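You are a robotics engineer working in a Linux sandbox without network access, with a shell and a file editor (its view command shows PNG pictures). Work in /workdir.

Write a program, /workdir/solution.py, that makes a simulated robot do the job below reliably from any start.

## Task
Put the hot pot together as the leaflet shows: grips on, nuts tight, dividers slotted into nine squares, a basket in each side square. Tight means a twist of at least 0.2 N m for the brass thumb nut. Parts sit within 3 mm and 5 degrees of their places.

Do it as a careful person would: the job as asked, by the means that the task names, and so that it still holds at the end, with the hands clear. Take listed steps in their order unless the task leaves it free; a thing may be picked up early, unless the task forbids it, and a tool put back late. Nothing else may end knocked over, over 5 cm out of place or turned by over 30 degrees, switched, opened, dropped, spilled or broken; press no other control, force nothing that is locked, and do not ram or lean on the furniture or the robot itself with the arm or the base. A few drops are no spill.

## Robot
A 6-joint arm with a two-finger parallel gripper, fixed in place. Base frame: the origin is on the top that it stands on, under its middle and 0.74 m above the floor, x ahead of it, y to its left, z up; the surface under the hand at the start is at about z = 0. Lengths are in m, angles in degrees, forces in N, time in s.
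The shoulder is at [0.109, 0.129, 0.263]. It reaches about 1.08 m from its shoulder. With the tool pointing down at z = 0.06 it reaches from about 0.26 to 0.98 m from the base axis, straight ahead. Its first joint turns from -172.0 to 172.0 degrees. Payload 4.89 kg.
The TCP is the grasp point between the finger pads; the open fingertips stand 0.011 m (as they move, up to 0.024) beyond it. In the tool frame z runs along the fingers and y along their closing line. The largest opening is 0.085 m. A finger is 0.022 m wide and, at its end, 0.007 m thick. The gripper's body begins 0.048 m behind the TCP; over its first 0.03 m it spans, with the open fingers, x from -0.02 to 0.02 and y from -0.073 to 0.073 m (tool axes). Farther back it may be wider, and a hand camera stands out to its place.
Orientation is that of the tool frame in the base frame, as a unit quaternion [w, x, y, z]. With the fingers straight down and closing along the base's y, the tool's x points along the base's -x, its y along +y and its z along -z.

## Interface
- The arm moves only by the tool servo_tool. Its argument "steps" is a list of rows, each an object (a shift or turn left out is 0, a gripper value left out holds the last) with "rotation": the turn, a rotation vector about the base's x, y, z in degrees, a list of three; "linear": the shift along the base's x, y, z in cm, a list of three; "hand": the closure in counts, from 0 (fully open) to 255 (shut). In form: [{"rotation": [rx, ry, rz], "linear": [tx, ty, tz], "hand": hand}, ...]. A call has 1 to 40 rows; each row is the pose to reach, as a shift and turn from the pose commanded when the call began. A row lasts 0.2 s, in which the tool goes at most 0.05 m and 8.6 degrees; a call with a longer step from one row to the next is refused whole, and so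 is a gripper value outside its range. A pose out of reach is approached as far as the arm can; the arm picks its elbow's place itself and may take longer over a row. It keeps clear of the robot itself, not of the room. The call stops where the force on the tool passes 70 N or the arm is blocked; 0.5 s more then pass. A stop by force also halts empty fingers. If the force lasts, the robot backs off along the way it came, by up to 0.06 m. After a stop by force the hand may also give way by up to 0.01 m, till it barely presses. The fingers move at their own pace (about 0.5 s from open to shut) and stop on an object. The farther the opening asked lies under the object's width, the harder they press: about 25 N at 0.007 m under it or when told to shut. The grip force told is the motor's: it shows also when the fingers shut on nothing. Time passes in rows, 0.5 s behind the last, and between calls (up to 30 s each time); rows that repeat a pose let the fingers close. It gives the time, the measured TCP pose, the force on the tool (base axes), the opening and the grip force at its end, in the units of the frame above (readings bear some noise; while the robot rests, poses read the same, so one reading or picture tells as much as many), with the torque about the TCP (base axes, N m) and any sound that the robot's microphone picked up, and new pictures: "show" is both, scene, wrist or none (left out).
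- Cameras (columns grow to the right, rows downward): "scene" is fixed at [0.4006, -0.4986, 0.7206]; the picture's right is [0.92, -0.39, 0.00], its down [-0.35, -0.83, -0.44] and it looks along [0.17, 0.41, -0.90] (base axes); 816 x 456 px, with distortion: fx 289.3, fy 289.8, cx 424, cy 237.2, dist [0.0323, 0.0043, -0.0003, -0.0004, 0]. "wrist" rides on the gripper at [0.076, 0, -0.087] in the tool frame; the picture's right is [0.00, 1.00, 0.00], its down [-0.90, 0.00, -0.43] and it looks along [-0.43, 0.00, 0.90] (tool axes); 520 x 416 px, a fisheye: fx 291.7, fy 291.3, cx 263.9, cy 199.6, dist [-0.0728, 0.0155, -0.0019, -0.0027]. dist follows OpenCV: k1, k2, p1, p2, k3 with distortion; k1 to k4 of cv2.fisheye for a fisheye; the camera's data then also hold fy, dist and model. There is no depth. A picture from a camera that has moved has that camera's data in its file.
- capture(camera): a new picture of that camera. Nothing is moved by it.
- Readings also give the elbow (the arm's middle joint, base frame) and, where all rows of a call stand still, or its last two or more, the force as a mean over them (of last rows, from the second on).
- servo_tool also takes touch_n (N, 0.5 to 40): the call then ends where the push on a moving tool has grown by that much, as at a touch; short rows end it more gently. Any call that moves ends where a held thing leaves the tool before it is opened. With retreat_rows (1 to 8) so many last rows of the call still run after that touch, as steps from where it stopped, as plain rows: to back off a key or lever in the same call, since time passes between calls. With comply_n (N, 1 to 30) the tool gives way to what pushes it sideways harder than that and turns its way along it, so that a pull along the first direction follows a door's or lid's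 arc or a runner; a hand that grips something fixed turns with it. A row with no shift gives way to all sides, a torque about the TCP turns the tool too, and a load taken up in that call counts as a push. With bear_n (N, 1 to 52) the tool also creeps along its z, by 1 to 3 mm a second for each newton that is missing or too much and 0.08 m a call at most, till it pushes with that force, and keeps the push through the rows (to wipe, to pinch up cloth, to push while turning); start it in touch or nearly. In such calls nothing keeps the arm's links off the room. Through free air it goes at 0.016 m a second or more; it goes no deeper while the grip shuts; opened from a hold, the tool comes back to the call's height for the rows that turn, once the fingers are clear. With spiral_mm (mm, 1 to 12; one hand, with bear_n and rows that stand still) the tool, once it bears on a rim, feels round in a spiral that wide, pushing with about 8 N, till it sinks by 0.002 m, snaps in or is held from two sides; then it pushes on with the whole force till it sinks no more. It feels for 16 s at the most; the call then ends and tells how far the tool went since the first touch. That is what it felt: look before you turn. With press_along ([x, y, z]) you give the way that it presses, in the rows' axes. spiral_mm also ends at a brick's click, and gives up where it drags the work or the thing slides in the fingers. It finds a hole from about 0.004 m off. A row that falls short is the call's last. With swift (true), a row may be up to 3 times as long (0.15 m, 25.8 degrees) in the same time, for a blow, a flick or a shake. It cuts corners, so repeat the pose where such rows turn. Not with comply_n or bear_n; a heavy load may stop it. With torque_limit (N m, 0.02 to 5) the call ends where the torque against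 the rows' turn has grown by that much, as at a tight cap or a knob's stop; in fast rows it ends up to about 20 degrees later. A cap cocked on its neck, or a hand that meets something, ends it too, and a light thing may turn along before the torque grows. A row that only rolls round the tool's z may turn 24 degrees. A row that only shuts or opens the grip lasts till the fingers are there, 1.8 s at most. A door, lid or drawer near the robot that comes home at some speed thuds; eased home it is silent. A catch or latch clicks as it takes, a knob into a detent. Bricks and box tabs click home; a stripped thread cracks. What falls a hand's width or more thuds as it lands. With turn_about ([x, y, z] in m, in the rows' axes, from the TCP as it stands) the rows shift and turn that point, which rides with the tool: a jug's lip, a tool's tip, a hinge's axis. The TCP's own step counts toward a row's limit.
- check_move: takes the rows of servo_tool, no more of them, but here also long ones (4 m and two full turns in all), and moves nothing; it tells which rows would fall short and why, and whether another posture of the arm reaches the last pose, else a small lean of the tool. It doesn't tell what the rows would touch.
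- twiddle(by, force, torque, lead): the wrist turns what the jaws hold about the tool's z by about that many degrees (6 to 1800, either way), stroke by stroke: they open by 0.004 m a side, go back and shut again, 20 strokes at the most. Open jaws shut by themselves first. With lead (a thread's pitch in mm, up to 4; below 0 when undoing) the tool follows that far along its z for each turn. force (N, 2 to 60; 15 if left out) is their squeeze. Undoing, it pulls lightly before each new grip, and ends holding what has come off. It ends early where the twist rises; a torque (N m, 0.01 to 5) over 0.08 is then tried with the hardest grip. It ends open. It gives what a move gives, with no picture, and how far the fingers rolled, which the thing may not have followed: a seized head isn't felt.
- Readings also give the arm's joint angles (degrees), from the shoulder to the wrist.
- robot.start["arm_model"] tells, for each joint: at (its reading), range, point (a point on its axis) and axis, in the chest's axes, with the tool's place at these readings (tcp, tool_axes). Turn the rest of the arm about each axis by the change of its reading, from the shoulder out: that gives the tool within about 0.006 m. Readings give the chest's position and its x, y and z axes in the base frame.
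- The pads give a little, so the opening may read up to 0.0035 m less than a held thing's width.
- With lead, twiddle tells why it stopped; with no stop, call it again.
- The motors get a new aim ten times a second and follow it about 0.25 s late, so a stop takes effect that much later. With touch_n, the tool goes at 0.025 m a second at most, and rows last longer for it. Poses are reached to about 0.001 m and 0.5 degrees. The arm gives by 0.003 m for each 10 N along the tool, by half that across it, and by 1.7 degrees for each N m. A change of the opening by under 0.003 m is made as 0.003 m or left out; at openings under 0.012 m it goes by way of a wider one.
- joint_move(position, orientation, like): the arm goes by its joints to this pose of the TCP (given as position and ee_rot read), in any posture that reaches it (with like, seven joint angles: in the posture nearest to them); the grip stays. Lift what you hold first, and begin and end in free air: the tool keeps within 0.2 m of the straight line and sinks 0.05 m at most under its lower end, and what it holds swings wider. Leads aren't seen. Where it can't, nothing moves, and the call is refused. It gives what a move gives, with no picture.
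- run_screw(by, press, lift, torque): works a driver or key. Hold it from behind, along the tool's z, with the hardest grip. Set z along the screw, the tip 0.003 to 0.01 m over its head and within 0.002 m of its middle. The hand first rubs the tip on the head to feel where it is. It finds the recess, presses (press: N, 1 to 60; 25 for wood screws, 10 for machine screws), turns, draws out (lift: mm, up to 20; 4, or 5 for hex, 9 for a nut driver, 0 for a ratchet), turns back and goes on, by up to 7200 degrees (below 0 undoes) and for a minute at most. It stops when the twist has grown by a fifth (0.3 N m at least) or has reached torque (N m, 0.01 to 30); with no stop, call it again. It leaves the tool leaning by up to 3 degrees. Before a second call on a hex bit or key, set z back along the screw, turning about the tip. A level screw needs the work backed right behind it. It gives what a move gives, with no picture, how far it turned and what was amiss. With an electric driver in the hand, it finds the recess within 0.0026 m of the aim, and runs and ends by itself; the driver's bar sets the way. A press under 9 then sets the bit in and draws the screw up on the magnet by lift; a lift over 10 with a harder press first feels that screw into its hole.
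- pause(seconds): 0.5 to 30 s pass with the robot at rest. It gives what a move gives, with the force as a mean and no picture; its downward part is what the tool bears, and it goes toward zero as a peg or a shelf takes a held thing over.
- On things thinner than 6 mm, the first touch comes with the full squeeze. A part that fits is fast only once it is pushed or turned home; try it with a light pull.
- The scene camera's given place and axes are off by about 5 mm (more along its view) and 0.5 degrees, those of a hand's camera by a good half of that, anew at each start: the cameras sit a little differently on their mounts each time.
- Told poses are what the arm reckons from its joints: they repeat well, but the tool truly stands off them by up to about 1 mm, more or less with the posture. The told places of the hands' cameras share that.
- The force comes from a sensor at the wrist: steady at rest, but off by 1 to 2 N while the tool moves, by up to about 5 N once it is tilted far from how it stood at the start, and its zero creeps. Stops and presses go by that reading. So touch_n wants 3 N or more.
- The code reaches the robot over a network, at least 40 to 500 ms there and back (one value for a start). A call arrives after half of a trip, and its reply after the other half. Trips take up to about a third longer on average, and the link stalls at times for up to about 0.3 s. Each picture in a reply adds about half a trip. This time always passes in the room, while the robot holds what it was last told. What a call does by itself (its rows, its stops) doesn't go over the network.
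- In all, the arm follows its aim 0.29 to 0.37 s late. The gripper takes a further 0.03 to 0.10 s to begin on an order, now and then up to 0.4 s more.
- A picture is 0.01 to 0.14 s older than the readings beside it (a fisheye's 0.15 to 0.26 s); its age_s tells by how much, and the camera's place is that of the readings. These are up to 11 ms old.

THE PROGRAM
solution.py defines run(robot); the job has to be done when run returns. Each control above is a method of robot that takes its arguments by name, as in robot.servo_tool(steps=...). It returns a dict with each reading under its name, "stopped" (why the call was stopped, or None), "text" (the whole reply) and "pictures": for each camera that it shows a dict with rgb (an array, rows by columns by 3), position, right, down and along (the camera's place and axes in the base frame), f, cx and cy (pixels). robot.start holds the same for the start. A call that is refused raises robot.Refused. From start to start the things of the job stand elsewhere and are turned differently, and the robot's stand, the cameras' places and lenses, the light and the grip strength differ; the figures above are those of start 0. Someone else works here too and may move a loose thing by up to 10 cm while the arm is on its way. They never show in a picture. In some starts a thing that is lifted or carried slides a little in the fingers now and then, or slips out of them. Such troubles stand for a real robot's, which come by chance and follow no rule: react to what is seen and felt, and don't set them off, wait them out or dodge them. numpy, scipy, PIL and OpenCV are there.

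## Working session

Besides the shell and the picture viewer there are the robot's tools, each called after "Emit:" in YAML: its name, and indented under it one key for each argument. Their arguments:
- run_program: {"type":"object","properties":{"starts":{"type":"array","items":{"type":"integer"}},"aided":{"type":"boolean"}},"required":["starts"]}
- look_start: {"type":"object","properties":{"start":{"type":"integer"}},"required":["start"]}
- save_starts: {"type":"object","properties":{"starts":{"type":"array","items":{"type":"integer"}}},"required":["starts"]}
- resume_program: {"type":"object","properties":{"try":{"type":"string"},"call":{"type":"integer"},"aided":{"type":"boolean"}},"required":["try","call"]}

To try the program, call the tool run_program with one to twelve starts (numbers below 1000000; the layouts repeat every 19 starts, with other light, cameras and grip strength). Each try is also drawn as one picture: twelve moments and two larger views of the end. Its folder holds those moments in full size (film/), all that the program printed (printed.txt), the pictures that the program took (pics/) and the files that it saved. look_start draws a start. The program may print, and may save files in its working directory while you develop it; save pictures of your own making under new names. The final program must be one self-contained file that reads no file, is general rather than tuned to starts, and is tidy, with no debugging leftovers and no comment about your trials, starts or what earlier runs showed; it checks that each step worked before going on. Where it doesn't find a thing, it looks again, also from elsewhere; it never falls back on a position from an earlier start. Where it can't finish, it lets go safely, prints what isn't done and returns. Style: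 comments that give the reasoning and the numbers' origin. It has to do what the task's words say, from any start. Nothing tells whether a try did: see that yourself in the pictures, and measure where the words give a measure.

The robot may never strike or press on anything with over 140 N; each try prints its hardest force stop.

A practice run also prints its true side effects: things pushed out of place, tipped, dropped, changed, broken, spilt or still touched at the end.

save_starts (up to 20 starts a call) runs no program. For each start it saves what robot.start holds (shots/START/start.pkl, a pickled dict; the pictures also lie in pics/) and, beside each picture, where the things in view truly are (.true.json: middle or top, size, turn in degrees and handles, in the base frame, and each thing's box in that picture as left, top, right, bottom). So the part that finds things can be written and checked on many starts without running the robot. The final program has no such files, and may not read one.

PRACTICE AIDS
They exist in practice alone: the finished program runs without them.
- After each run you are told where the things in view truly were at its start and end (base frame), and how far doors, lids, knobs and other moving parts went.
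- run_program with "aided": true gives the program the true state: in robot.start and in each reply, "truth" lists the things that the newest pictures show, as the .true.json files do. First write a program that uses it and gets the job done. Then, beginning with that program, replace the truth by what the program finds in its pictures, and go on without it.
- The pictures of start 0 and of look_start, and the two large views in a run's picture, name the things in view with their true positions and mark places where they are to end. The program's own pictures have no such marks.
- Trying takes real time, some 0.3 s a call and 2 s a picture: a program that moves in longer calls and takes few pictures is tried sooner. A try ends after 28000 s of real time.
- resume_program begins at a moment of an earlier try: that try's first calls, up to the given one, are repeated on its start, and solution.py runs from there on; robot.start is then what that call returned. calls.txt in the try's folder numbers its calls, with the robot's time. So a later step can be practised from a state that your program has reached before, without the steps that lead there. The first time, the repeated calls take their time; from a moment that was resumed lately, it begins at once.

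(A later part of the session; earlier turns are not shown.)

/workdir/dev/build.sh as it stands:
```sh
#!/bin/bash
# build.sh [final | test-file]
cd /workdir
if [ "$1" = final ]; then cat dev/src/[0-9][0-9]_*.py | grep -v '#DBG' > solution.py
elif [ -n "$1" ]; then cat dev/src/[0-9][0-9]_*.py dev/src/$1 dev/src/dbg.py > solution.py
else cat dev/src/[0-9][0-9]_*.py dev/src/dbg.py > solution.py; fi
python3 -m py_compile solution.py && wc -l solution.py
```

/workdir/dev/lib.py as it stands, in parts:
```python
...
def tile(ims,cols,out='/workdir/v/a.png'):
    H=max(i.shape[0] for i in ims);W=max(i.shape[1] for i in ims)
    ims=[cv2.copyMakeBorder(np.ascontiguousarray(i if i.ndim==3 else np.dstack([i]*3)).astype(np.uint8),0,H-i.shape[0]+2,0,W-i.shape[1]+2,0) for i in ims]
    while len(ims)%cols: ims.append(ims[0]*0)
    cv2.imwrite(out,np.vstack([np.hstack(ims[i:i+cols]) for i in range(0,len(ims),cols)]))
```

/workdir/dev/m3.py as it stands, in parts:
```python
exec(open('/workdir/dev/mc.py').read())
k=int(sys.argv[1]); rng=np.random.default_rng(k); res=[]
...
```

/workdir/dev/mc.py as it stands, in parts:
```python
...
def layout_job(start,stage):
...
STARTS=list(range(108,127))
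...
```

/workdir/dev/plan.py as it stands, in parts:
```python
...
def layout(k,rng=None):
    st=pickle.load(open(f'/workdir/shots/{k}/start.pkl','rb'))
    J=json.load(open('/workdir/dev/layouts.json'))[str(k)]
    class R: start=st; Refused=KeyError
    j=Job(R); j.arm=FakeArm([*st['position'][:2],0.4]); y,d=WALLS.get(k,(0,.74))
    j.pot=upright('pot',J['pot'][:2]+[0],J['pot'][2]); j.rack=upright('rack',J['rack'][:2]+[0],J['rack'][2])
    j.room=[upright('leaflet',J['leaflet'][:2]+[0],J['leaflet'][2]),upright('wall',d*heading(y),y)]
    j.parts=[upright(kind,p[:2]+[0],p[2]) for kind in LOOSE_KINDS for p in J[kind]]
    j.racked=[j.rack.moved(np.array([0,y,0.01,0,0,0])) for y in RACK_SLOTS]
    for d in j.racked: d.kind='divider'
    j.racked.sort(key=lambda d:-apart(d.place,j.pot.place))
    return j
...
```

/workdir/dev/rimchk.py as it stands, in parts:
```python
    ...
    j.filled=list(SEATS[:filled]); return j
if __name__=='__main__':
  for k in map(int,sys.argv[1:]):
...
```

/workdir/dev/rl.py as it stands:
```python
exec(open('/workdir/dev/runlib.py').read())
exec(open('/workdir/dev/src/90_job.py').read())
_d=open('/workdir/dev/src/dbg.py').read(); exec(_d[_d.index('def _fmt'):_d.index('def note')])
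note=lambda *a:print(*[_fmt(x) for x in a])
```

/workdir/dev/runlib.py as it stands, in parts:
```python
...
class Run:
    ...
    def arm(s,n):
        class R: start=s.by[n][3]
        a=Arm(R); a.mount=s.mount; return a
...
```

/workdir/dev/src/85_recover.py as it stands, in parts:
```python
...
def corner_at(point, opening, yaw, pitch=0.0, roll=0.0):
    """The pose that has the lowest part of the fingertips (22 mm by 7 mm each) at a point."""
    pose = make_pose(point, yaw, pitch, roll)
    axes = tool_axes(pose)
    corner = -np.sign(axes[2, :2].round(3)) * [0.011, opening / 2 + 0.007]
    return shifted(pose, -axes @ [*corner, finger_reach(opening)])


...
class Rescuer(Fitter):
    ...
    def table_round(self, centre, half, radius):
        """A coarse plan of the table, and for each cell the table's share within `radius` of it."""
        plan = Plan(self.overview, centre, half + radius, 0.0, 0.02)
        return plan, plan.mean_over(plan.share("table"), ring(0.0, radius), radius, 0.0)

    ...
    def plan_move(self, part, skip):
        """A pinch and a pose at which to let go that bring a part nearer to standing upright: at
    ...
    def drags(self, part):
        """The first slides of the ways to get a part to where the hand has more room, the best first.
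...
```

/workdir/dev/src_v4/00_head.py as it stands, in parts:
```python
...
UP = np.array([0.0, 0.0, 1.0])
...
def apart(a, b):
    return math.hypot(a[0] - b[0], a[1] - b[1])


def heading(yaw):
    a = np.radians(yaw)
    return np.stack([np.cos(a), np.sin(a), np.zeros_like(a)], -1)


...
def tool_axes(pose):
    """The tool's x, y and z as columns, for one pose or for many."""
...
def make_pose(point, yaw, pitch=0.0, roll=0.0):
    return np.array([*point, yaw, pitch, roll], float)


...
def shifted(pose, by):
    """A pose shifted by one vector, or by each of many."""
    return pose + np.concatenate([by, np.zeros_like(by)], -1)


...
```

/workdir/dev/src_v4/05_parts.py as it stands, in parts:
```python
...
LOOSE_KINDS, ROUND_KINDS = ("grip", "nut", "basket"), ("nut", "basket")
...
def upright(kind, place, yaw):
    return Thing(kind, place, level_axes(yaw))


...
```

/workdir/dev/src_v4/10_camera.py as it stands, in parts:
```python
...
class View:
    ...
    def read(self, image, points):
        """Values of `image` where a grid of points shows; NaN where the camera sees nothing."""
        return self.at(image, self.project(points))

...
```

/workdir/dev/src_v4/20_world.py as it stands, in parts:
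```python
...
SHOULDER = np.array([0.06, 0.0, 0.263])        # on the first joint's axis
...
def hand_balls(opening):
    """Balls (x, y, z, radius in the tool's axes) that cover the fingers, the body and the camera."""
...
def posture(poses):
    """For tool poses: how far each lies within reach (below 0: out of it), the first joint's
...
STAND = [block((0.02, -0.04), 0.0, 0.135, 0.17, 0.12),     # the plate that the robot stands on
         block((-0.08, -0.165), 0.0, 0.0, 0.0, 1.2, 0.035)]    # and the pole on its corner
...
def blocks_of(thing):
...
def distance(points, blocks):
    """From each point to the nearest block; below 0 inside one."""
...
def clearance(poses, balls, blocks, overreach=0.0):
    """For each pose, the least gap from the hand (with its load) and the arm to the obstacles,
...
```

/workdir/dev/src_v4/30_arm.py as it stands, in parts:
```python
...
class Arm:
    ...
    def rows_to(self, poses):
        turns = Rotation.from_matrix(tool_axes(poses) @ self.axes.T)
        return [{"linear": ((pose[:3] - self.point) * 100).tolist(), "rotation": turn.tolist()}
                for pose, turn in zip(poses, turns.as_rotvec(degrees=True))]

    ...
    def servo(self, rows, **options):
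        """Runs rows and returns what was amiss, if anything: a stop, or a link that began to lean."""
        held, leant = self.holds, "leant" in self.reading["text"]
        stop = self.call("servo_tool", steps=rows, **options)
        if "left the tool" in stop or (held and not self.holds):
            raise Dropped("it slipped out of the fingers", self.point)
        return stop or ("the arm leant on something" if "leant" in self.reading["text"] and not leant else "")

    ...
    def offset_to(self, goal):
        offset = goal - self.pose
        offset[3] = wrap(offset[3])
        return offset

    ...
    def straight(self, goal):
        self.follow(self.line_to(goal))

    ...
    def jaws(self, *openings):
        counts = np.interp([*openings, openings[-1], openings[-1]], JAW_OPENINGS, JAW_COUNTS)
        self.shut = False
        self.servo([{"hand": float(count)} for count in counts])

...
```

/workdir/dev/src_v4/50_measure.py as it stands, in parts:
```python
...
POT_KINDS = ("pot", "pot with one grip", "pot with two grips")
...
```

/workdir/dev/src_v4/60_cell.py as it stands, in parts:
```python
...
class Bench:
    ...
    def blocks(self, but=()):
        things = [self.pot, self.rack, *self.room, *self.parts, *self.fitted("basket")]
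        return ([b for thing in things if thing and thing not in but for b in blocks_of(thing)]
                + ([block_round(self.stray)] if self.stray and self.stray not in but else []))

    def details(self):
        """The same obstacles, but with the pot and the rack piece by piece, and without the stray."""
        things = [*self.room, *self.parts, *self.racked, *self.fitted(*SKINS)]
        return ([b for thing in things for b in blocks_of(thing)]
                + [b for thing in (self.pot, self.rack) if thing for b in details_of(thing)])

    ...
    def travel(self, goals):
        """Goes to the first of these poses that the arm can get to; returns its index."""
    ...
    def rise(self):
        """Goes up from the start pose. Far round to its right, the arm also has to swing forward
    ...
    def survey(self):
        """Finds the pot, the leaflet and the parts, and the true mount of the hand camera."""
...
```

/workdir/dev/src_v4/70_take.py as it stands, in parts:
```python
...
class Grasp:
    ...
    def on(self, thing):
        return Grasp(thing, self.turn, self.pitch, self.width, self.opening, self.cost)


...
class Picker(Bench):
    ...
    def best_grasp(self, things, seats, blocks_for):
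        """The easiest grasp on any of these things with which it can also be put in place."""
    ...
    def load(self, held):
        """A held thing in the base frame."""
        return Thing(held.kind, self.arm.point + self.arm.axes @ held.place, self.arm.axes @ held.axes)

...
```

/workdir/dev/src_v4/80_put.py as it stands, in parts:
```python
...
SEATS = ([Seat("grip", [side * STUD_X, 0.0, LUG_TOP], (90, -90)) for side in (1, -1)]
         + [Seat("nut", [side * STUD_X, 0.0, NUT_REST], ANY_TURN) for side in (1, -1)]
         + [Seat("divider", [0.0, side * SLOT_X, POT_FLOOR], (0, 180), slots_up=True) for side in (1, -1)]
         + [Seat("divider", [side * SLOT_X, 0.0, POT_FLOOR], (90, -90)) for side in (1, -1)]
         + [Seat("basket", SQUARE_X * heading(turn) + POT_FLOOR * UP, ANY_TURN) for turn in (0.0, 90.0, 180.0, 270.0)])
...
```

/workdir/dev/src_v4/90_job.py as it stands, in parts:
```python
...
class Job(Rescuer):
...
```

View /workdir/v/a.png

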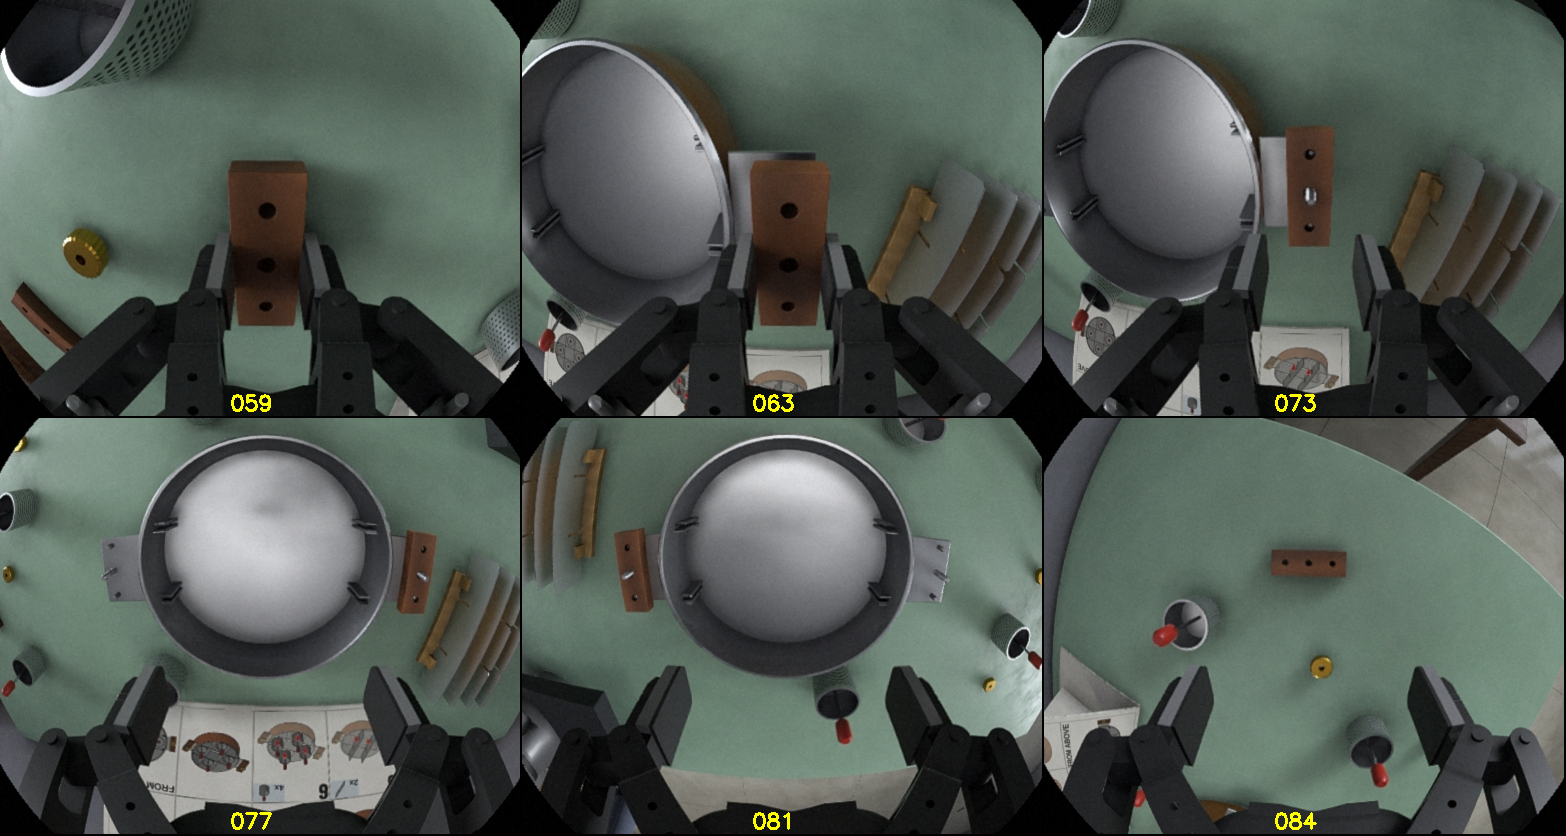

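```bash
cd /workdir/dev; python3 -c "
exec(open('rl.py').read())
ims=[]
for n in ['087','103','105','108','111','113']:
    p='/workdir/runs/071_start131/pics/%s_wrist.png'%n
    im=cv2.imread(p); cv2.putText(im,n,(230,410),0,0.7,(0,255,255),2); ims.append(im)
    print(n,json.load(open(p[:-4]+'.json'))['position'])
tile(ims,3)
"; sed -n 1,55p /workdir/runs/071_start131/calls.txt | tr '\n' ';' | sed 's/servo_tool//g'
```

```text
087 [0.3741, -0.9688, 0.2039]
103 [0.3518, -0.501, 0.3112]
105 [0.3548, -0.8452, 0.3655]
108 [0.4121, -0.7264, 0.3427]
111 [0.2376, -0.7184, 0.3421]
113 [0.2079, -0.8553, 0.3427]
1 2.2 s ;2 3.6 s ;3 3.8 s capture;4 9.0 s ;5 13.2 s ;6 14.5 s ;7 18.6 s ;8 19.9 s ;9 24.1 s ;10 25.3 s ;11 29.5 s ;12 30.8 s ;13 35.4 s ;14 36.6 s ;15 39.3 s ;16 40.5 s ;17 43.1 s ;18 44.3 s ;19 48.4 s ;20 52.2 s ;21 53.4 s ;22 56.1 s ;23 57.3 s ;24 59.9 s ;25 61.2 s ;26 67.8 s ;27 70.3 s ;28 71.5 s ;29 75.5 s ;30 79.4 s ;31 80.6 s ;32 83.9 s ;33 85.1 s ;34 87.2 s ;35 89.5 s ;36 90.7 s ;37 94.9 s ;38 96.5 s ;39 98.2 s ;40 99.8 s ;41 101.5 s ;42 103.2 s ;43 104.4 s ;44 106.8 s ;45 110.4 s ;46 111.7 s ;47 113.5 s ;48 115.2 s ;49 116.8 s ;50 118.5 s ;51 123.5 s ;52 125.2 s ;53 127.0 s ;54 128.2 s ;55 130.1 s ;
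```

View /workdir/v/a.png

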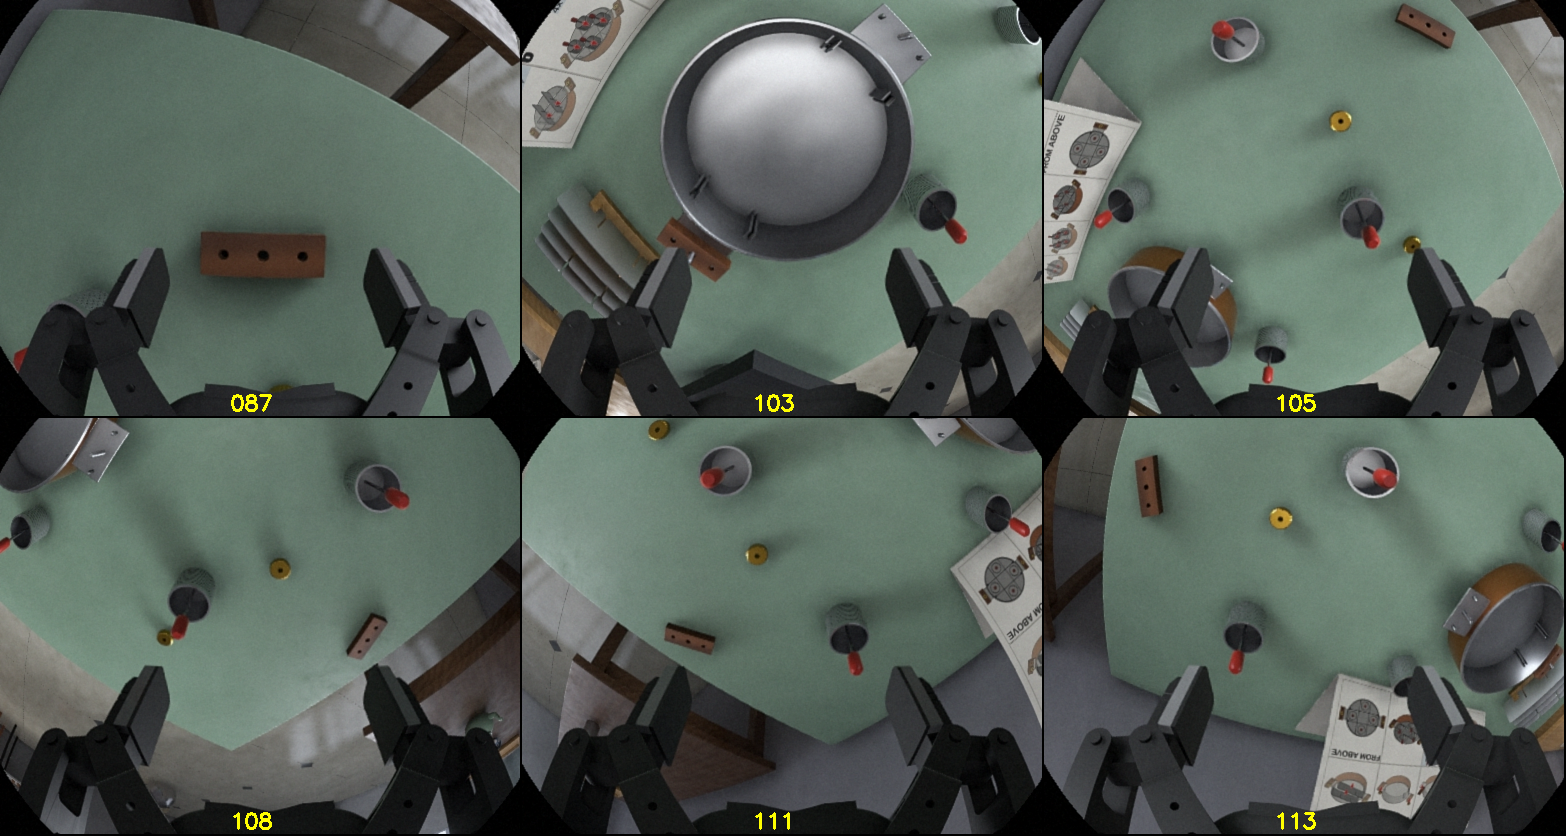

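```bash
cd /workdir/dev; ls /workdir/runs/072_start131/*.pkl; cat src/t13.py; grep -n "def make_pose" -A12 src/*.py | head -40; sed -n 1,60p src/05_parts.py; python3 - <<'E'
import json,numpy as np
L=json.load(open('layouts.json'))
print(type(L), len(L))
k=list(L)[0] if isinstance(L,dict) else 0
print(str(L[k])[:600])
E
```

```text
/workdir/runs/072_start131/calls.pkl
/workdir/runs/072_start131/state171.pkl
/workdir/runs/072_start131/state204.pkl
/workdir/runs/072_start131/state246.pkl
/workdir/runs/072_start131/state281.pkl
/workdir/runs/072_start131/state597.pkl

def run(robot):
    j = Job(robot); j.survey()
    rng = np.random.default_rng(int(abs(j.arm.mount[0]) * 1e9))
    del SEATS[5:]; del SEATS[3]
    Fitter.tighten = lambda s, seat: None
    done = {1}
    put = Fitter.put
    def drop(s, seat, retaken):
        k = len(s.filled)
        if k in done: return put(s, seat, retaken)
        done.add(k)
        out = unit((s.rack.place - s.pot.place) * [1, 1, 0])
        gap = apart(s.rack.place, s.pot.place)
        goals = []
        for _ in range(40):
            if seat.kind == 'divider':
                spot = s.pot.place + out * rng.uniform(0.145, max(0.16, gap - 0.12)) + np.cross(UP, out) * rng.uniform(-0.06, 0.06)
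                yaw = bearing(out) + 90 + rng.uniform(-20, 20) + rng.choice([0, 180])
                goals.append(raised(tool_pose(s.held, upright('divider', spot, yaw)), 0.10) + [0, 0, 0, 0, 0, rng.choice([-25, 25])])
            else:
                a = s.pot.yaw + rng.choice([90, -90]) + rng.uniform(-40, 40)
                spot = s.pot.place + heading(a) * (0.082 if seat.kind == 'grip' else 0.092)
                goals.append(raised(tool_pose(s.held, upright(seat.kind, spot, a + rng.choice([90, -90]))), 0.085))
        s.travel(goals); s.arm.jaws(0.04); s.arm.servo([{}] * 3); note('INJECTED', k, gap)
        raise Dropped('injected', s.arm.point)
    Fitter.put = drop
    try: j.work()
    except Trouble as t: print('Stopped', t); j.leave()
src/00_head.py:83:def make_pose(point, yaw, pitch=0.0, roll=0.0):
src/00_head.py-84-    return np.array([*point, yaw, pitch, roll], float)
src/00_head.py-85-
src/00_head.py-86-
src/00_head.py-87-def pose_of(point, axes):
src/00_head.py-88-    x, y, z = axes.T
src/00_head.py-89-    return make_pose(point, bearing(-x), *np.degrees([math.asin(-x[2]), math.atan2(-y[2], -z[2])]))
src/00_head.py-90-
src/00_head.py-91-
src/00_head.py-92-def shifted(pose, by):
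src/00_head.py-93-    """A pose shifted by one vector, or by each of many."""
src/00_head.py-94-    return pose + np.concatenate([by, np.zeros_like(by)], -1)
src/00_head.py-95-
# ---------------------------------------------------------------------------------- the parts
# Sizes as measured in the hand camera's pictures. A thing's origin is the middle of its foot and
# its x runs along its length; the pot's x runs through both lugs.

RIM_RADIUS, RIM_TOP, POT_FLOOR = 0.1158, 0.0717, 0.004
LUG_END, LUG_HALF_WIDTH, LUG_TOP = 0.160, 0.033, 0.058
STUD_X, STUD_TOP = 0.146, 0.084
GRIP_HALF, GRIP_HEIGHT, HOLE_PITCH = (0.040, 0.014), 0.014, 0.025
NUT_RADIUS, NUT_COLLAR, NUT_HEIGHT = 0.0125, 0.004, 0.014
NUT_TOP = LUG_TOP + GRIP_HEIGHT + NUT_HEIGHT   # once it is tight
DIVIDER_HALF, DIVIDER_HEIGHT, SLOT_X = 0.103, 0.058, 0.036
RACK_TOP, RACK_POSTS = 0.068, 0.028            # the tops of its dividers and of its posts
RACK_SLOTS = (-0.06, -0.02, 0.02, 0.06)
BASKET_RADIUS, BASKET_RIM = 0.027, 0.0514
KNOB_RADIUS, KNOB_FOOT, KNOB_TOP = 0.0076, 0.079, 0.111
SQUARE_X = 0.0737                              # midway between a divider and the pot's wall
LEAFLET_HALF, LEAFLET_TOP, LEAFLET_DEPTH = 0.21, 0.265, 0.195
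LOOSE_KINDS, ROUND_KINDS = ("grip", "nut", "basket"), ("nut", "basket")


class Thing:
    def __init__(self, kind, place, axes):
        self.kind, self.place, self.axes = kind, np.array(place, float), axes

    @property
    def yaw(self):
        return bearing(self.axes[:, 1]) - 90.0

    @property
    def tilt(self):
        return math.degrees(math.acos(np.clip(self.axes[2, 2], -1.0, 1.0)))

    @property
    def middle(self):
        return self.point([0.0, 0.0, MIDDLES[self.kind]])

    @property
    def skin(self):
        return self.point(SKINS[self.kind])

    def point(self, local):
        return self.place + np.asarray(local, float) @ self.axes.T

    def moved(self, change):
        """A copy shifted and turned (radians) along its own axes."""
        return Thing(self.kind, self.point(change[:3]),
                     self.axes @ Rotation.from_rotvec(change[3:6]).as_matrix())

    def nudged(self, change):
        """A copy shifted along its own axes and turned (radians) about its middle."""
        moved = self.moved(change)
        return centred(self.kind, self.middle + moved.place - self.place, moved.axes)

    def flipped(self):
        return self.nudged(np.array([0.0, 0.0, 0.0, math.pi, 0.0, 0.0]))


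def upright(kind, place, yaw):
    return Thing(kind, place, level_axes(yaw))

<class 'dict'> 19
{'pot': [0.579, -0.30710000000000004, 0.26], 'leaflet': [0.555, -0.505, -84.0], 'grip': [[0.415, -0.049, 150.0], [0.235, -0.521, 24.0]], 'nut': [[0.281, -0.405, 0.0], [0.365, -0.425, 0.0]], 'basket': [[0.323, -0.289, 0.0], [0.223, -0.305, 0.0], [0.573, -0.111, 0.0], [0.093, -0.445, 0.0]], 'rack': [0.879, -0.21109999999999998, -102.0]}
```

```bash
cd /workdir/dev; cat mc.py | head -70; cat moved.py | head -40
```

```text
exec(open('/workdir/dev/rl.py').read())
_note=note; note=lambda *a:None
def layout_job(start,stage):
    r=Run(str(start)); L=open(f'/workdir/runs/{r.run}/log.txt').read().split('\n')
    def things(l): return [upright(k.strip(),np.array([x,y,0],float)*1e-3,float(yaw)) for k,x,y,z,yaw in re.findall(r'([a-z ]+)\[([-\d.]+),([-\d.]+),([-\d.]+) yaw ([-\d.]+)',l)]
    c=next(l for l in L if ' calib ' in l); n=int(c.split()[0][1:]); T=things(c.split('calib')[1])
    class R: start=r.by[n][3]
    j=Job(R); j.arm.mount=r.mount; j.pot=T[0]; j.pot.kind=POT_KINDS[2]; j.room=T[1:]
    D=[l for l in L if '] divider divider[' in l]; D=[things(l.split('] divider ')[1])[0] for l in D if l.split()[0]==D[0].split()[0]]
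    for d in D: d.place[2]=0.01
    j.rack=upright('rack',np.mean([d.place for d in D],0)*[1,1,0],D[0].yaw)
    j.overview=[r.view(k) for k in r.png if k<=n]
    j.parts=[upright('basket',[t[0],t[1],0],0) for t in truth(start).get('dipping basket',[])]
    j.filled=list(SEATS[:4+stage]); j.all=D
    return j
def landings(j,rng,count):
    out=[]
    while len(out)<count:
        stage=rng.integers(4); k=rng.permutation(len(j.all)); src=j.all[k[0]]
        j.filled=list(SEATS[:4+stage]); j.racked=[j.all[i] for i in k[1:4-stage]]
        seat=SEATS[4+stage].on(j.pot)[0]; t=rng.uniform(0,1)
        a,b=to_polar(make_pose(src.place,0)),to_polar(make_pose(seat.place,0))
        p=from_polar((a+t*(b-a))[None])[0][:3]*[1,1,0]+np.r_[rng.normal(0,0.03,2),0.001]
        yaw=src.yaw+t*wrap(seat.yaw-src.yaw,180.0)+rng.normal(0,10)
        low=[b for b in j.details()+STAND if b[7]<0.002]+blocks_of(j.pot)[:1]
        def flat(p,yaw): x=heading(yaw); return centred('divider',p,np.column_stack([x,UP,np.cross(x,UP)]))
        tries=[(0,0,0)]+sorted([tuple(v) for v in rng.uniform(-1,1,(150,3))*[0.035,0.035,15]],key=lambda v:math.hypot(v[0],v[1],v[2]*0.0015))
        for dx,dy,dt in tries:
            d=flat(p+[dx,dy,0],yaw+dt)
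            if distance(d.skin,low).min()>0: out.append((stage,list(j.racked),d)); break
    return out
STARTS=list(range(108,127))
def load_cases(): return sorted(sum((pickle.load(open(f'/workdir/dev/mc{k}.pkl','rb')) for k in (0,1)),[]),key=lambda c:c[0]%19)
def set_case(j,c):
    j.filled=list(SEATS[:4+c[1]]); j.racked=[Thing('divider',p,a) for p,a in c[2]]; j.stray=Thing('divider',c[3],c[4]); return j.stray
def draw_plan(j,things,label,centre=None,S=480,half=0.42):
    centre=(j.pot.place+j.rack.place)/2 if centre is None else centre
    g=np.linspace(-half,half,S); X,Y=np.meshgrid(g,-g); P=np.stack([X+centre[0],Y+centre[1],0*X+0.001],-1)
    im=np.full((S,S,3),255,np.uint8)
    plan,table=j.table_round(centre,half,0.06)
    px=lambda p:tuple(np.round([(p[0]-centre[0]+half)/2/half*S,(half-p[1]+centre[1])/2/half*S]).astype(int))
    for p in plan.points[table>0.4]: cv2.circle(im,px(p),7,(215,240,215),-1)
    for b in j.details()+STAND:
        if b[3]>0.9: b=list(b)
        sub=P[::2,::2].copy(); sub[...,2]=max(b[7],0)+0.001
        m=cv2.resize((distance(sub,[b])<0.001).astype(np.uint8),(S,S),interpolation=0)>0
        im[m]=np.minimum(im[m],max(40,220-int(b[5]*1500)))
    for t,col in things:
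        cv2.polylines(im,[np.array([px(p) for p in t.point([[-.103,0,0],[.103,0,0],[.103,0,.058],[-.103,0,.058]])],np.int32)],True,col,1,cv2.LINE_AA)
    cv2.circle(im,px(SHOULDER),4,(255,0,0),-1); cv2.putText(im,label,(5,20),0,0.7,(0,0,200),2); return im
exec(open('/workdir/dev/runlib.py').read())
for run in sorted(sum([glob.glob(f'/workdir/runs/{p}_*') for p in sys.argv[1:]],[])):
    r=Run(os.path.basename(run)); seen=[]; out=[]
    for n in sorted(r.by):
        c=r.by[n]
        if not c[3].get('pictures'): continue
        for t in c[3].get('truth',[]):
            p=np.array(t['centre'])
            table={'hot pot':.042,'divider':.039,'dipping basket':.055,'wooden grip':.007,'brass thumb nut':.007,'divider rack':.014,'leaflet':.133}[t['name']]
            if abs(p[2]-table)>0.0015: continue
            same=[s for s in seen if s[0]==t['name']]
            d=[np.linalg.norm(s[1]-p) for s in same]
            if not d or min(d)>0.012:
                full={'hot pot':1,'divider':4,'dipping basket':4,'wooden grip':2,'brass thumb nut':2,'divider rack':1,'leaflet':1}[t['name']]
                if len(same)>=full: out.append((n,c[3]['clock'],t['name'],p.tolist(),round(min(d),3)))
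                seen.append([t['name'],p])
            else: same[int(np.argmin(d))][1]=p
    print(r.run,out)
```

```bash
cd /workdir/dev; cat > m4.py <<'E'
# loose parts moved by up to 10 cm: can the hand get at them?
exec(open('/workdir/dev/mc.py').read())
LAY=json.load(open('/workdir/dev/layouts.json'))
def lay_job(start):
    j=layout_job(start,0); L=LAY[str(start%19)]
    j.parts=[upright(k,[p[0],p[1],0],p[2]) for k in LOOSE_KINDS for p in L[k]]
    j.filled=[]; j.racked=list(j.all); j.pot.kind=POT_KINDS[0]
    return j
def verdict(j,part):
    seat=next(s for s in SEATS if s.kind==part.kind)
    j.stray=part
    if j.best_grasp([part],seat.on(j.pot),lambda _:j.blocks(but=[part])): return 'usual'
    if j.plan_move(part,0): return 'pinch'
    if j.drags(part): return 'drag'
    return 'NONE'
if __name__=='__main__':
    half=int(sys.argv[1]); out=[]
    for start in STARTS[half::2]:
        j=lay_job(start); rng=np.random.default_rng(start); allparts=list(j.parts)
        plan,table=j.table_round(j.pot.place,0.75,0.03)
        G=plan.points[table>0.8][:,:2]
        for p in allparts:
            order=LOOSE_KINDS.index(p.kind)
            j.filled=list(SEATS[:[0,2,8][order]]); j.racked=list(j.all) if order<2 else []
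            j.parts=[q for q in allparts if q is not p and LOOSE_KINDS.index(q.kind)>=order]
            res=[]
            for a in np.arange(0,360,45)+rng.uniform(0,45):
                q=upright(p.kind,p.place+0.09*heading(a),p.yaw)
                j.stray=None
                if distance(q.skin,j.details()+STAND+blocks_of(j.pot)[:1]).min()<0.003 or np.linalg.norm(G-q.place[:2],axis=1).min()>0.02: continue
                v=verdict(j,q); res.append(v); out.append((start,p.kind,q.place,q.yaw,v,[(t.kind,t.place,t.yaw) for t in j.parts]))
                if v!='usual': print(start%19,p.kind,q.place[:2].round(3),'r %.3f'%apart(q.place,SHOULDER),v,flush=True)
    pickle.dump(out,open(f'/workdir/dev/m4_{half}.pkl','wb'))
    print(collections.Counter(o[4] for o in out))
E
(timeout 550 python3 m4.py 0 > /tmp/m4_0.txt 2>&1 &) ; timeout 550 python3 m4.py 1 > /tmp/m4_1.txt 2>&1; sleep 15; cat /tmp/m4_0.txt /tmp/m4_1.txt
```

```text
13 grip [ 0.465 -0.922] r 1.007 pinch
13 grip [ 0.534 -0.915] r 1.031 drag
13 grip [ 0.577 -0.862] r 1.005 pinch
15 grip [ 0.361 -0.985] r 1.030 drag
15 grip [ 0.423 -1.015] r 1.078 NONE
15 grip [ 0.488 -0.992] r 1.080 NONE
15 grip [ 0.518 -0.93 ] r 1.037 NONE
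17 grip [ 0.454 -0.938] r 1.017 NONE
17 grip [ 0.306 -1.015] r 1.045 NONE
17 grip [ 0.372 -1.036] r 1.082 NONE
17 grip [ 0.433 -1.004] r 1.071 NONE
2 grip [ 0.656 -0.408] r 0.722 pinch
2 basket [ 1.022 -0.545] r 1.105 NONE
2 basket [ 0.955 -0.654] r 1.108 NONE
2 basket [ 1.011 -0.613] r 1.131 NONE
2 basket [ 1.114 -0.257] r 1.085 NONE
2 basket [ 1.069 -0.376] r 1.077 pinch
2 basket [ 1.116 -0.325] r 1.105 NONE
2 basket [ 1.003 -0.532] r 1.083 NONE
2 basket [ 0.938 -0.641] r 1.087 NONE
4 nut [ 0.584 -0.644] r 0.830 NONE
4 basket [ 0.286 -1.053] r 1.077 pinch
4 basket [ 0.354 -1.051] r 1.092 NONE
4 basket [ 0.419 -0.999] r 1.061 pinch
4 basket [ 0.481 -1.029] r 1.112 NONE
4 basket [ 0.576 -0.944] r 1.076 pinch
6 grip [ 0.564 -0.822] r 0.964 drag
6 grip [ 0.478 -0.916] r 1.007 drag
6 nut [ 0.224 -1.054] r 1.067 NONE
6 basket [ 0.37  -1.031] r 1.076 pinch
6 basket [ 0.438 -1.027] r 1.095 NONE
6 basket [ 0.485 -0.976] r 1.065 pinch
10 nut [ 1.08  -0.332] r 1.073 NONE
10 nut [ 1.023 -0.294] r 1.007 NONE
10 nut [ 1.055 -0.457] r 1.095 NONE
10 nut [ 1.093 -0.4  ] r 1.108 NONE
12 basket [ 0.469 -0.981] r 1.063 pinch
Counter({'usual': 470, 'NONE': 23, 'pinch': 10, 'drag': 4})
16 nut [0.204 0.204] r 0.250 pinch
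16 nut [0.267 0.093] r 0.227 drag
18 grip [ 0.101 -1.046] r 1.047 drag
18 nut [ 0.398 -1.01 ] r 1.066 NONE
18 nut [ 0.458 -0.977] r 1.055 NONE
18 nut [ 0.325 -0.705] r 0.753 pinch
1 grip [ 0.428 -0.938] r 1.008 drag
1 grip [ 0.484 -0.979] r 1.067 NONE
1 grip [ 0.552 -0.968] r 1.086 NONE
1 grip [ 0.593 -0.912] r 1.056 NONE
1 grip [ 0.394 -0.927] r 0.985 drag
1 basket [ 0.351 -1.024] r 1.065 pinch
3 grip [ 0.212 -0.605] r 0.624 pinch
3 grip [ 0.429 -0.969] r 1.037 pinch
3 grip [ 0.285 -1.051] r 1.075 NONE
3 grip [ 0.351 -1.069] r 1.108 NONE
3 grip [ 0.411 -1.035] r 1.093 NONE
7 grip [0.114 0.911] r 0.913 pinch
7 grip [0.106 1.057] r 1.058 NONE
7 grip [0.038 1.068] r 1.068 NONE
7 grip [-0.018  1.027] r 1.030 NONE
7 grip [-0.029  0.959] r 0.963 drag
7 nut [-0.138  0.794] r 0.819 NONE
7 basket [0.341 1.03 ] r 1.067 pinch
9 nut [ 1.027 -0.46 ] r 1.070 NONE
9 nut [ 0.99  -0.401] r 1.013 NONE
9 nut [ 0.953 -0.564] r 1.056 NONE
9 nut [ 1.012 -0.527] r 1.088 NONE
9 basket [ 1.064 -0.33 ] r 1.057 pinch
11 grip [ 1.049 -0.248] r 1.019 NONE
11 grip [ 0.988 -0.215] r 0.953 drag
11 grip [ 1.034 -0.375] r 1.043 NONE
11 grip [ 1.067 -0.314] r 1.055 NONE
11 grip [ 0.902 -0.449] r 0.954 pinch
Counter({'usual': 386, 'NONE': 19, 'pinch': 9, 'drag': 6})
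```

```bash
cd /workdir/dev; python3 - <<'E'
import pickle
d=pickle.load(open('/workdir/shots/0/start.pkl','rb'))
m=d['arm_model']
print({k:v for k,v in m.items() if k!='joints'} if isinstance(m,dict) else m)
for j in (m['joints'] if isinstance(m,dict) and 'joints' in m else []): print(j)
E
sed -n 60,140p src/05_parts.py; sed -n 60,110p src/00_head.py; grep -n "SKINS\b" src/*.py | head -3
```

```text
{'at': [-21.04, -8.85, 0.0, 111.89, 103.03, 90.1, -21.02], 'range': [[-170.0, 170.0], [-95.0, 112.0], [0.0, 0.0], [2.0, 164.0], [-66.0, 273.0], [-170.0, 170.0], [-175.0, 175.0]], 'point': [[0.06, 0.0, 0.0], [0.1095, 0.1288, 0.0], [0.1095, 0.1288, 0.0], [0.0015, 0.03, 0.42], [0.3579, -0.1071, 0.3315], [0.4035, 0.0114, 0.3315], [0.4968, -0.0246, 0.2315]], 'axis': [[0.0, 0.0, 1.0], [0.359, 0.9334, 0.0], [0.0, 0.0, 0.0], [0.359, 0.9334, 0.0], [-0.359, -0.9334, 0.0], [-0.9334, 0.359, 0.0001], [-0.0008, -0.0017, -1.0]], 'slides': [False, False, False, False, False, False, False], 'tcp': [0.4967, -0.0249, 0.0895], 'tool_axes': [[-1.0, 0.0002, 0.0008], [0.0002, 1.0, -0.0017], [-0.0008, -0.0017, -1.0]]}


def box(half_x, half_y, low, high):
    return np.array(list(itertools.product((-half_x, half_x), (-half_y, half_y), (low, high))))


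def sheet(half_x, half_y, height):
    """Points about a centimetre apart on the two long sides of a box."""
    along, up = np.linspace(-half_x, half_x, round(200 * half_x) + 1), np.linspace(0, height, round(100 * height) + 1)
    return np.array(list(itertools.product(along, {-half_y, half_y}, up)))


def rings(*levels):
    """Points round a turned body, given as (radius, height) pairs."""
    return np.vstack([radius * heading(np.arange(0.0, 360.0, 15.0)) + height * UP for radius, height in levels])


# The coloured body of each small part, as points of its convex hull.
BODIES = {"grip": box(*GRIP_HALF, 0.0, GRIP_HEIGHT),
          "nut": rings((0.007, 0.0), (NUT_RADIUS, NUT_COLLAR), (NUT_RADIUS, NUT_HEIGHT)),
          "basket": rings((0.005, KNOB_FOOT), (KNOB_RADIUS, KNOB_FOOT + 0.003),
                          (KNOB_RADIUS, KNOB_TOP - 0.006), (0.005, KNOB_TOP))}
CUP = rings((BASKET_RADIUS, 0.0), (BASKET_RADIUS, BASKET_RIM))

# Points all over each part, and the height of the middle about which it is turned over.
SKINS = {"grip": sheet(*GRIP_HALF, GRIP_HEIGHT), "nut": BODIES["nut"],
         "basket": np.vstack([BODIES["basket"], CUP, rings((BASKET_RADIUS, BASKET_RIM / 2))]),
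         "divider": sheet(DIVIDER_HALF, 0.0, DIVIDER_HEIGHT)}
MIDDLES = {"grip": GRIP_HEIGHT / 2, "nut": (NUT_COLLAR + NUT_HEIGHT) / 2, "basket": (KNOB_FOOT + KNOB_TOP) / 2,
           "divider": DIVIDER_HEIGHT / 2}


def centred(kind, middle, axes):
    return Thing(kind, middle - MIDDLES[kind] * axes[:, 2], axes)



def heading(yaw):
    a = np.radians(yaw)
    return np.stack([np.cos(a), np.sin(a), np.zeros_like(a)], -1)


def bearing(v):
    return np.degrees(np.arctan2(v[..., 1], v[..., 0]))


def level_axes(yaw):
    return np.stack(np.broadcast_arrays(heading(yaw), heading(yaw + 90.0), UP), -1)


def tool_axes(pose):
    """The tool's x, y and z as columns, for one pose or for many."""
    ahead, left = heading(pose[..., 3]), heading(pose[..., 3] + 90.0)
    pitch, roll = np.radians(pose[..., 4:5]), np.radians(pose[..., 5:6])
    down = ahead * np.sin(pitch) - UP * np.cos(pitch)
    return np.stack([-ahead * np.cos(pitch) - UP * np.sin(pitch), left * np.cos(roll) + down * np.sin(roll),
                     down * np.cos(roll) - left * np.sin(roll)], -1)


def make_pose(point, yaw, pitch=0.0, roll=0.0):
    return np.array([*point, yaw, pitch, roll], float)


def pose_of(point, axes):
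    x, y, z = axes.T
    return make_pose(point, bearing(-x), *np.degrees([math.asin(-x[2]), math.atan2(-y[2], -z[2])]))


def shifted(pose, by):
    """A pose shifted by one vector, or by each of many."""
    return pose + np.concatenate([by, np.zeros_like(by)], -1)


def raised(pose, by):
    return shifted(pose, by * UP)


src/05_parts.py:39:        return self.point(SKINS[self.kind])
src/05_parts.py:85:SKINS = {"grip": sheet(*GRIP_HALF, GRIP_HEIGHT), "nut": BODIES["nut"],
src/60_cell.py:37:        things = [*self.room, *self.parts, *self.racked, *self.fitted(*SKINS)]
```

```bash
cd /workdir; cat > dev/src/t14.py <<'E'

def run(robot):
    j = Job(robot); j.rise(); j.arm.jaws(0.0)
    a = j.arm
    b = -20.0
    start = make_pose(SHOULDER * [1, 1, 0] + 0.95 * heading(b) + 0.2 * UP, b - 5, -50.0)
    j.travel([start])
    for r in np.arange(1.03, 1.085, 0.003):
        pose = make_pose(SHOULDER * [1, 1, 0] + r * heading(b) + 0.2 * UP, b - 5, -50.0)
        t = robot.check_move(steps=a.rows_to(pose[None]))['text']
        print(round(r, 3), round(0.803 - posture(pose[None])[0][0], 4), t[:150].replace('\n', ' '))
    for r in np.arange(1.04, 1.08, 0.004):
        pose = make_pose(SHOULDER * [1, 1, 0] + r * heading(b) + 0.2 * UP, b - 5, -50.0)
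        try: a.straight(pose)
        except Trouble as t: print(t)
        print(round(r, 3), round(0.803 - posture(pose[None])[0][0], 4), (a.offset_to(pose) * [1e3, 1e3, 1e3, 1, 1, 1]).round(2), a.reading['joint angles'] if 'joint angles' in a.reading else [k for k in a.reading], a.reading['clock'], a.reading['text'][:80].replace('\n', ' '))
E
dev/build.sh t14.py
```

```text
2811 solution.py
```

Emit:
run_program:
  starts: [17]

```text
start 17: the program crashed; ended at 4 s after 2 calls; force stops 0; side effects: none; picture: runs/073_start17/film.png
truly, at the start (base frame, m): hot pot middle [0.305, -0.45, 0.042], turned -90.0 degrees; divider middle [0.41, -0.084, 0.039], turned -13.0 degrees; divider middle [0.401, -0.124, 0.039], turned -13.0 degrees; divider middle [0.393, -0.163, 0.039], turned -13.0 degrees; divider middle [0.384, -0.202, 0.039], turned -13.0 degrees; dipping basket middle [0.46, -0.578, 0.055], turned 1.0 degrees; dipping basket middle [0.459, -0.842, 0.055], turned -35.0 degrees; dipping basket middle [0.135, -0.514, 0.055], turned -48.0 degrees; dipping basket middle [0.211, -0.785, 0.055], turned -65.0 degrees; wooden grip middle [0.324, -0.758, 0.007], turned 76.0 degrees; wooden grip middle [0.366, -0.949, 0.007], turned -68.0 degrees; brass thumb nut middle [0.305, -0.849, 0.007], turned 55.0 degrees; brass thumb nut middle [0.106, -0.799, 0.007], turned 121.0 degrees
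truly, at the end (base frame, m): hot pot middle [0.305, -0.45, 0.042], turned -90.0 degrees; divider middle [0.41, -0.084, 0.039], turned -13.0 degrees; divider middle [0.401, -0.124, 0.039], turned -13.0 degrees; divider middle [0.393, -0.163, 0.039], turned -13.0 degrees; divider middle [0.384, -0.202, 0.039], turned -13.0 degrees; dipping basket middle [0.46, -0.578, 0.055], turned 1.0 degrees; dipping basket middle [0.459, -0.842, 0.055], turned -35.0 degrees; dipping basket middle [0.135, -0.514, 0.055], turned -48.0 degrees; dipping basket middle [0.211, -0.785, 0.055], turned -65.0 degrees; wooden grip middle [0.324, -0.758, 0.007], turned 76.0 degrees; wooden grip middle [0.366, -0.949, 0.007], turned -68.0 degrees; brass thumb nut middle [0.305, -0.849, 0.007], turned 55.0 degrees; brass thumb nut middle [0.106, -0.799, 0.007], turned 121.0 degrees
Traceback (most recent call last):
  File "solution.py", line 2772, in run
    try: _run(spy)
         ~~~~^^^^^
  File "solution.py", line 2734, in run
    j.travel([start])
    ~~~~~~~~^^^^^^^^^
  File "solution.py", line 1341, in travel
    raise NoWay("the arm has no free way there")
<run_path>.NoWay: the arm has no free way there
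```

```bash
cd /workdir; sed -i 's/j = Job(robot); j.rise(); j.arm.jaws(0.0)/j = Job(robot); j.survey(); j.arm.jaws(0.0)/; s/b = -20.0/b = -72.0/' dev/src/t14.py; dev/build.sh t14.py
```

```text
2811 solution.py
```

Emit:
run_program:
  starts: [17]

```text
start 17: the program crashed; ended at 71 s after 26 calls; force stops 0; side effects: none; picture: runs/074_start17/film.png
truly, at the start (base frame, m): hot pot middle [0.305, -0.45, 0.042], turned -90.0 degrees; divider middle [0.41, -0.084, 0.039], turned -13.0 degrees; divider middle [0.401, -0.124, 0.039], turned -13.0 degrees; divider middle [0.393, -0.163, 0.039], turned -13.0 degrees; divider middle [0.384, -0.202, 0.039], turned -13.0 degrees; dipping basket middle [0.46, -0.578, 0.055], turned 1.0 degrees; dipping basket middle [0.459, -0.842, 0.055], turned -35.0 degrees; dipping basket middle [0.135, -0.514, 0.055], turned -48.0 degrees; dipping basket middle [0.211, -0.785, 0.055], turned -65.0 degrees; wooden grip middle [0.324, -0.758, 0.007], turned 76.0 degrees; wooden grip middle [0.366, -0.949, 0.007], turned -68.0 degrees; brass thumb nut middle [0.305, -0.849, 0.007], turned 55.0 degrees; brass thumb nut middle [0.106, -0.799, 0.007], turned 121.0 degrees
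truly, at the end (base frame, m): hot pot middle [0.305, -0.45, 0.042], turned -90.0 degrees; divider middle [0.41, -0.084, 0.039], turned -13.0 degrees; divider middle [0.401, -0.124, 0.039], turned -13.0 degrees; divider middle [0.393, -0.163, 0.039], turned -13.0 degrees; divider middle [0.384, -0.202, 0.039], turned -13.0 degrees; dipping basket middle [0.46, -0.578, 0.055], turned 1.0 degrees; dipping basket middle [0.459, -0.842, 0.055], turned -35.0 degrees; dipping basket middle [0.135, -0.514, 0.055], turned -48.0 degrees; dipping basket middle [0.211, -0.785, 0.055], turned -65.0 degrees; wooden grip middle [0.324, -0.758, 0.007], turned 76.0 degrees; wooden grip middle [0.366, -0.949, 0.007], turned -68.0 degrees; brass thumb nut middle [0.305, -0.849, 0.007], turned 55.0 degrees; brass thumb nut middle [0.106, -0.799, 0.007], turned 121.0 degrees; leaflet middle [0.612, -0.466, 0.133], turned -92.0 degrees
Traceback (most recent call last):
  File "solution.py", line 2772, in run
    try: _run(spy)
         ~~~~^^^^^
  File "solution.py", line 2734, in run
    j.travel([start])
    ~~~~~~~~^^^^^^^^^
  File "solution.py", line 1341, in travel
    raise NoWay("the arm has no free way there")
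<run_path>.NoWay: the arm has no free way there
```

```bash
cd /workdir/dev; cat > /tmp/a.py <<'E'
exec(open('/workdir/dev/rl.py').read())
b=-72.0
rs=np.arange(0.95,1.10,0.002)
print('pitch\\roll')
for pitch in (20,0,-15,-25,-35,-40,-45,-50,-55):
    row=[]
    for roll in (-55,-50,-45,-40,-30,-20,-10,0,10,20,30,40,45,50,55):
        best=[]
        for yaw in np.arange(0,360,5.0):
            p=corner_at(0.016*UP,0.0,yaw,pitch,roll)
            P=shifted(p,SHOULDER*[1,1,0]+np.outer(rs,heading(b)))
            ok=clearance(P,hand_balls(0.0),[])>0.002
            best.append(rs[ok].max() if ok.any() else 0)
        best=np.array(best)
        # worst case over the phase of a 30 degree raster
        row.append(min(best[k::6].max() for k in range(6)))
    print('%4d'%pitch,' '.join('%5.3f'%v for v in row))
E
python3 /tmp/a.py
```

```text
pitch\roll
  20 1.060 1.058 1.054 1.048 1.030 1.010 0.990 0.984 0.990 1.010 1.032 1.048 1.054 1.060 1.060
   0 1.060 1.058 1.052 1.044 1.020 0.988 0.000 0.000 0.000 0.988 1.020 1.044 1.052 1.058 1.060
 -15 1.060 1.058 1.054 1.046 1.026 1.000 0.974 0.960 0.974 1.000 1.026 1.046 1.054 1.056 1.060
 -25 1.060 1.060 1.056 1.052 1.036 1.020 1.006 0.992 0.996 1.020 1.036 1.050 1.056 1.058 1.058
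 -35 1.046 1.060 1.060 1.058 1.048 1.040 1.028 1.018 1.020 1.032 1.048 1.056 1.058 1.058 1.040
 -40 0.998 1.060 1.060 1.058 1.054 1.048 1.038 1.028 1.030 1.036 1.054 1.058 1.060 1.060 0.000
 -45 0.964 1.014 1.058 1.058 1.056 1.054 1.044 1.036 1.036 1.036 1.054 1.058 1.058 0.976 0.000
 -50 0.000 0.966 1.008 1.060 1.060 1.056 1.048 1.040 1.040 1.042 1.046 1.060 0.976 0.000 0.000
 -55 0.000 0.000 0.950 0.994 1.058 1.056 1.048 1.034 1.042 1.026 1.044 0.976 0.966 0.000 0.000
```

```bash
cd /workdir; cat > dev/src/t14.py <<'E'

def run(robot):
    j = Job(robot); j.survey(); j.arm.jaws(0.0)
    a = j.arm
    b = -72.0
    at = lambda r, z=0.12: make_pose(SHOULDER * [1, 1, 0] + r * heading(b) + z * UP, b + 90, 0.0, 50.0)
    print(tool_axes(at(1))[:, 2], posture(at(1.0)[None])[0])
    j.travel([at(1.0, 0.2)])
    for r in np.arange(1.04, 1.085, 0.003):
        pose = at(r)
        t = robot.check_move(steps=a.rows_to(pose[None]))['text']
        print(round(r, 3), round(0.803 - posture(pose[None])[0][0], 4), t[:150].replace('\n', ' '))
    for r in np.arange(1.04, 1.08, 0.004):
        pose = at(r)
        try: a.straight(pose)
        except Trouble as t: print(t)
        print(round(r, 3), round(0.803 - posture(pose[None])[0][0], 4), (a.offset_to(pose) * [1e3, 1e3, 1e3, 1, 1, 1]).round(2), [v for k, v in a.reading.items() if 'joint' in k], a.reading['clock'])
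E
dev/build.sh t14.py; cd dev; python3 -c "
exec(open('rl.py').read())
b=-72.0
p=make_pose(SHOULDER * [1, 1, 0] + 1.0 * heading(b) + 0.2 * UP, b + 90, 0.0, 50.0)
print(tool_axes(p)[:,2]@heading(b), posture(p[None])[0])"
```

```text
2812 solution.py
0.766044443118978 [0.0641]
```

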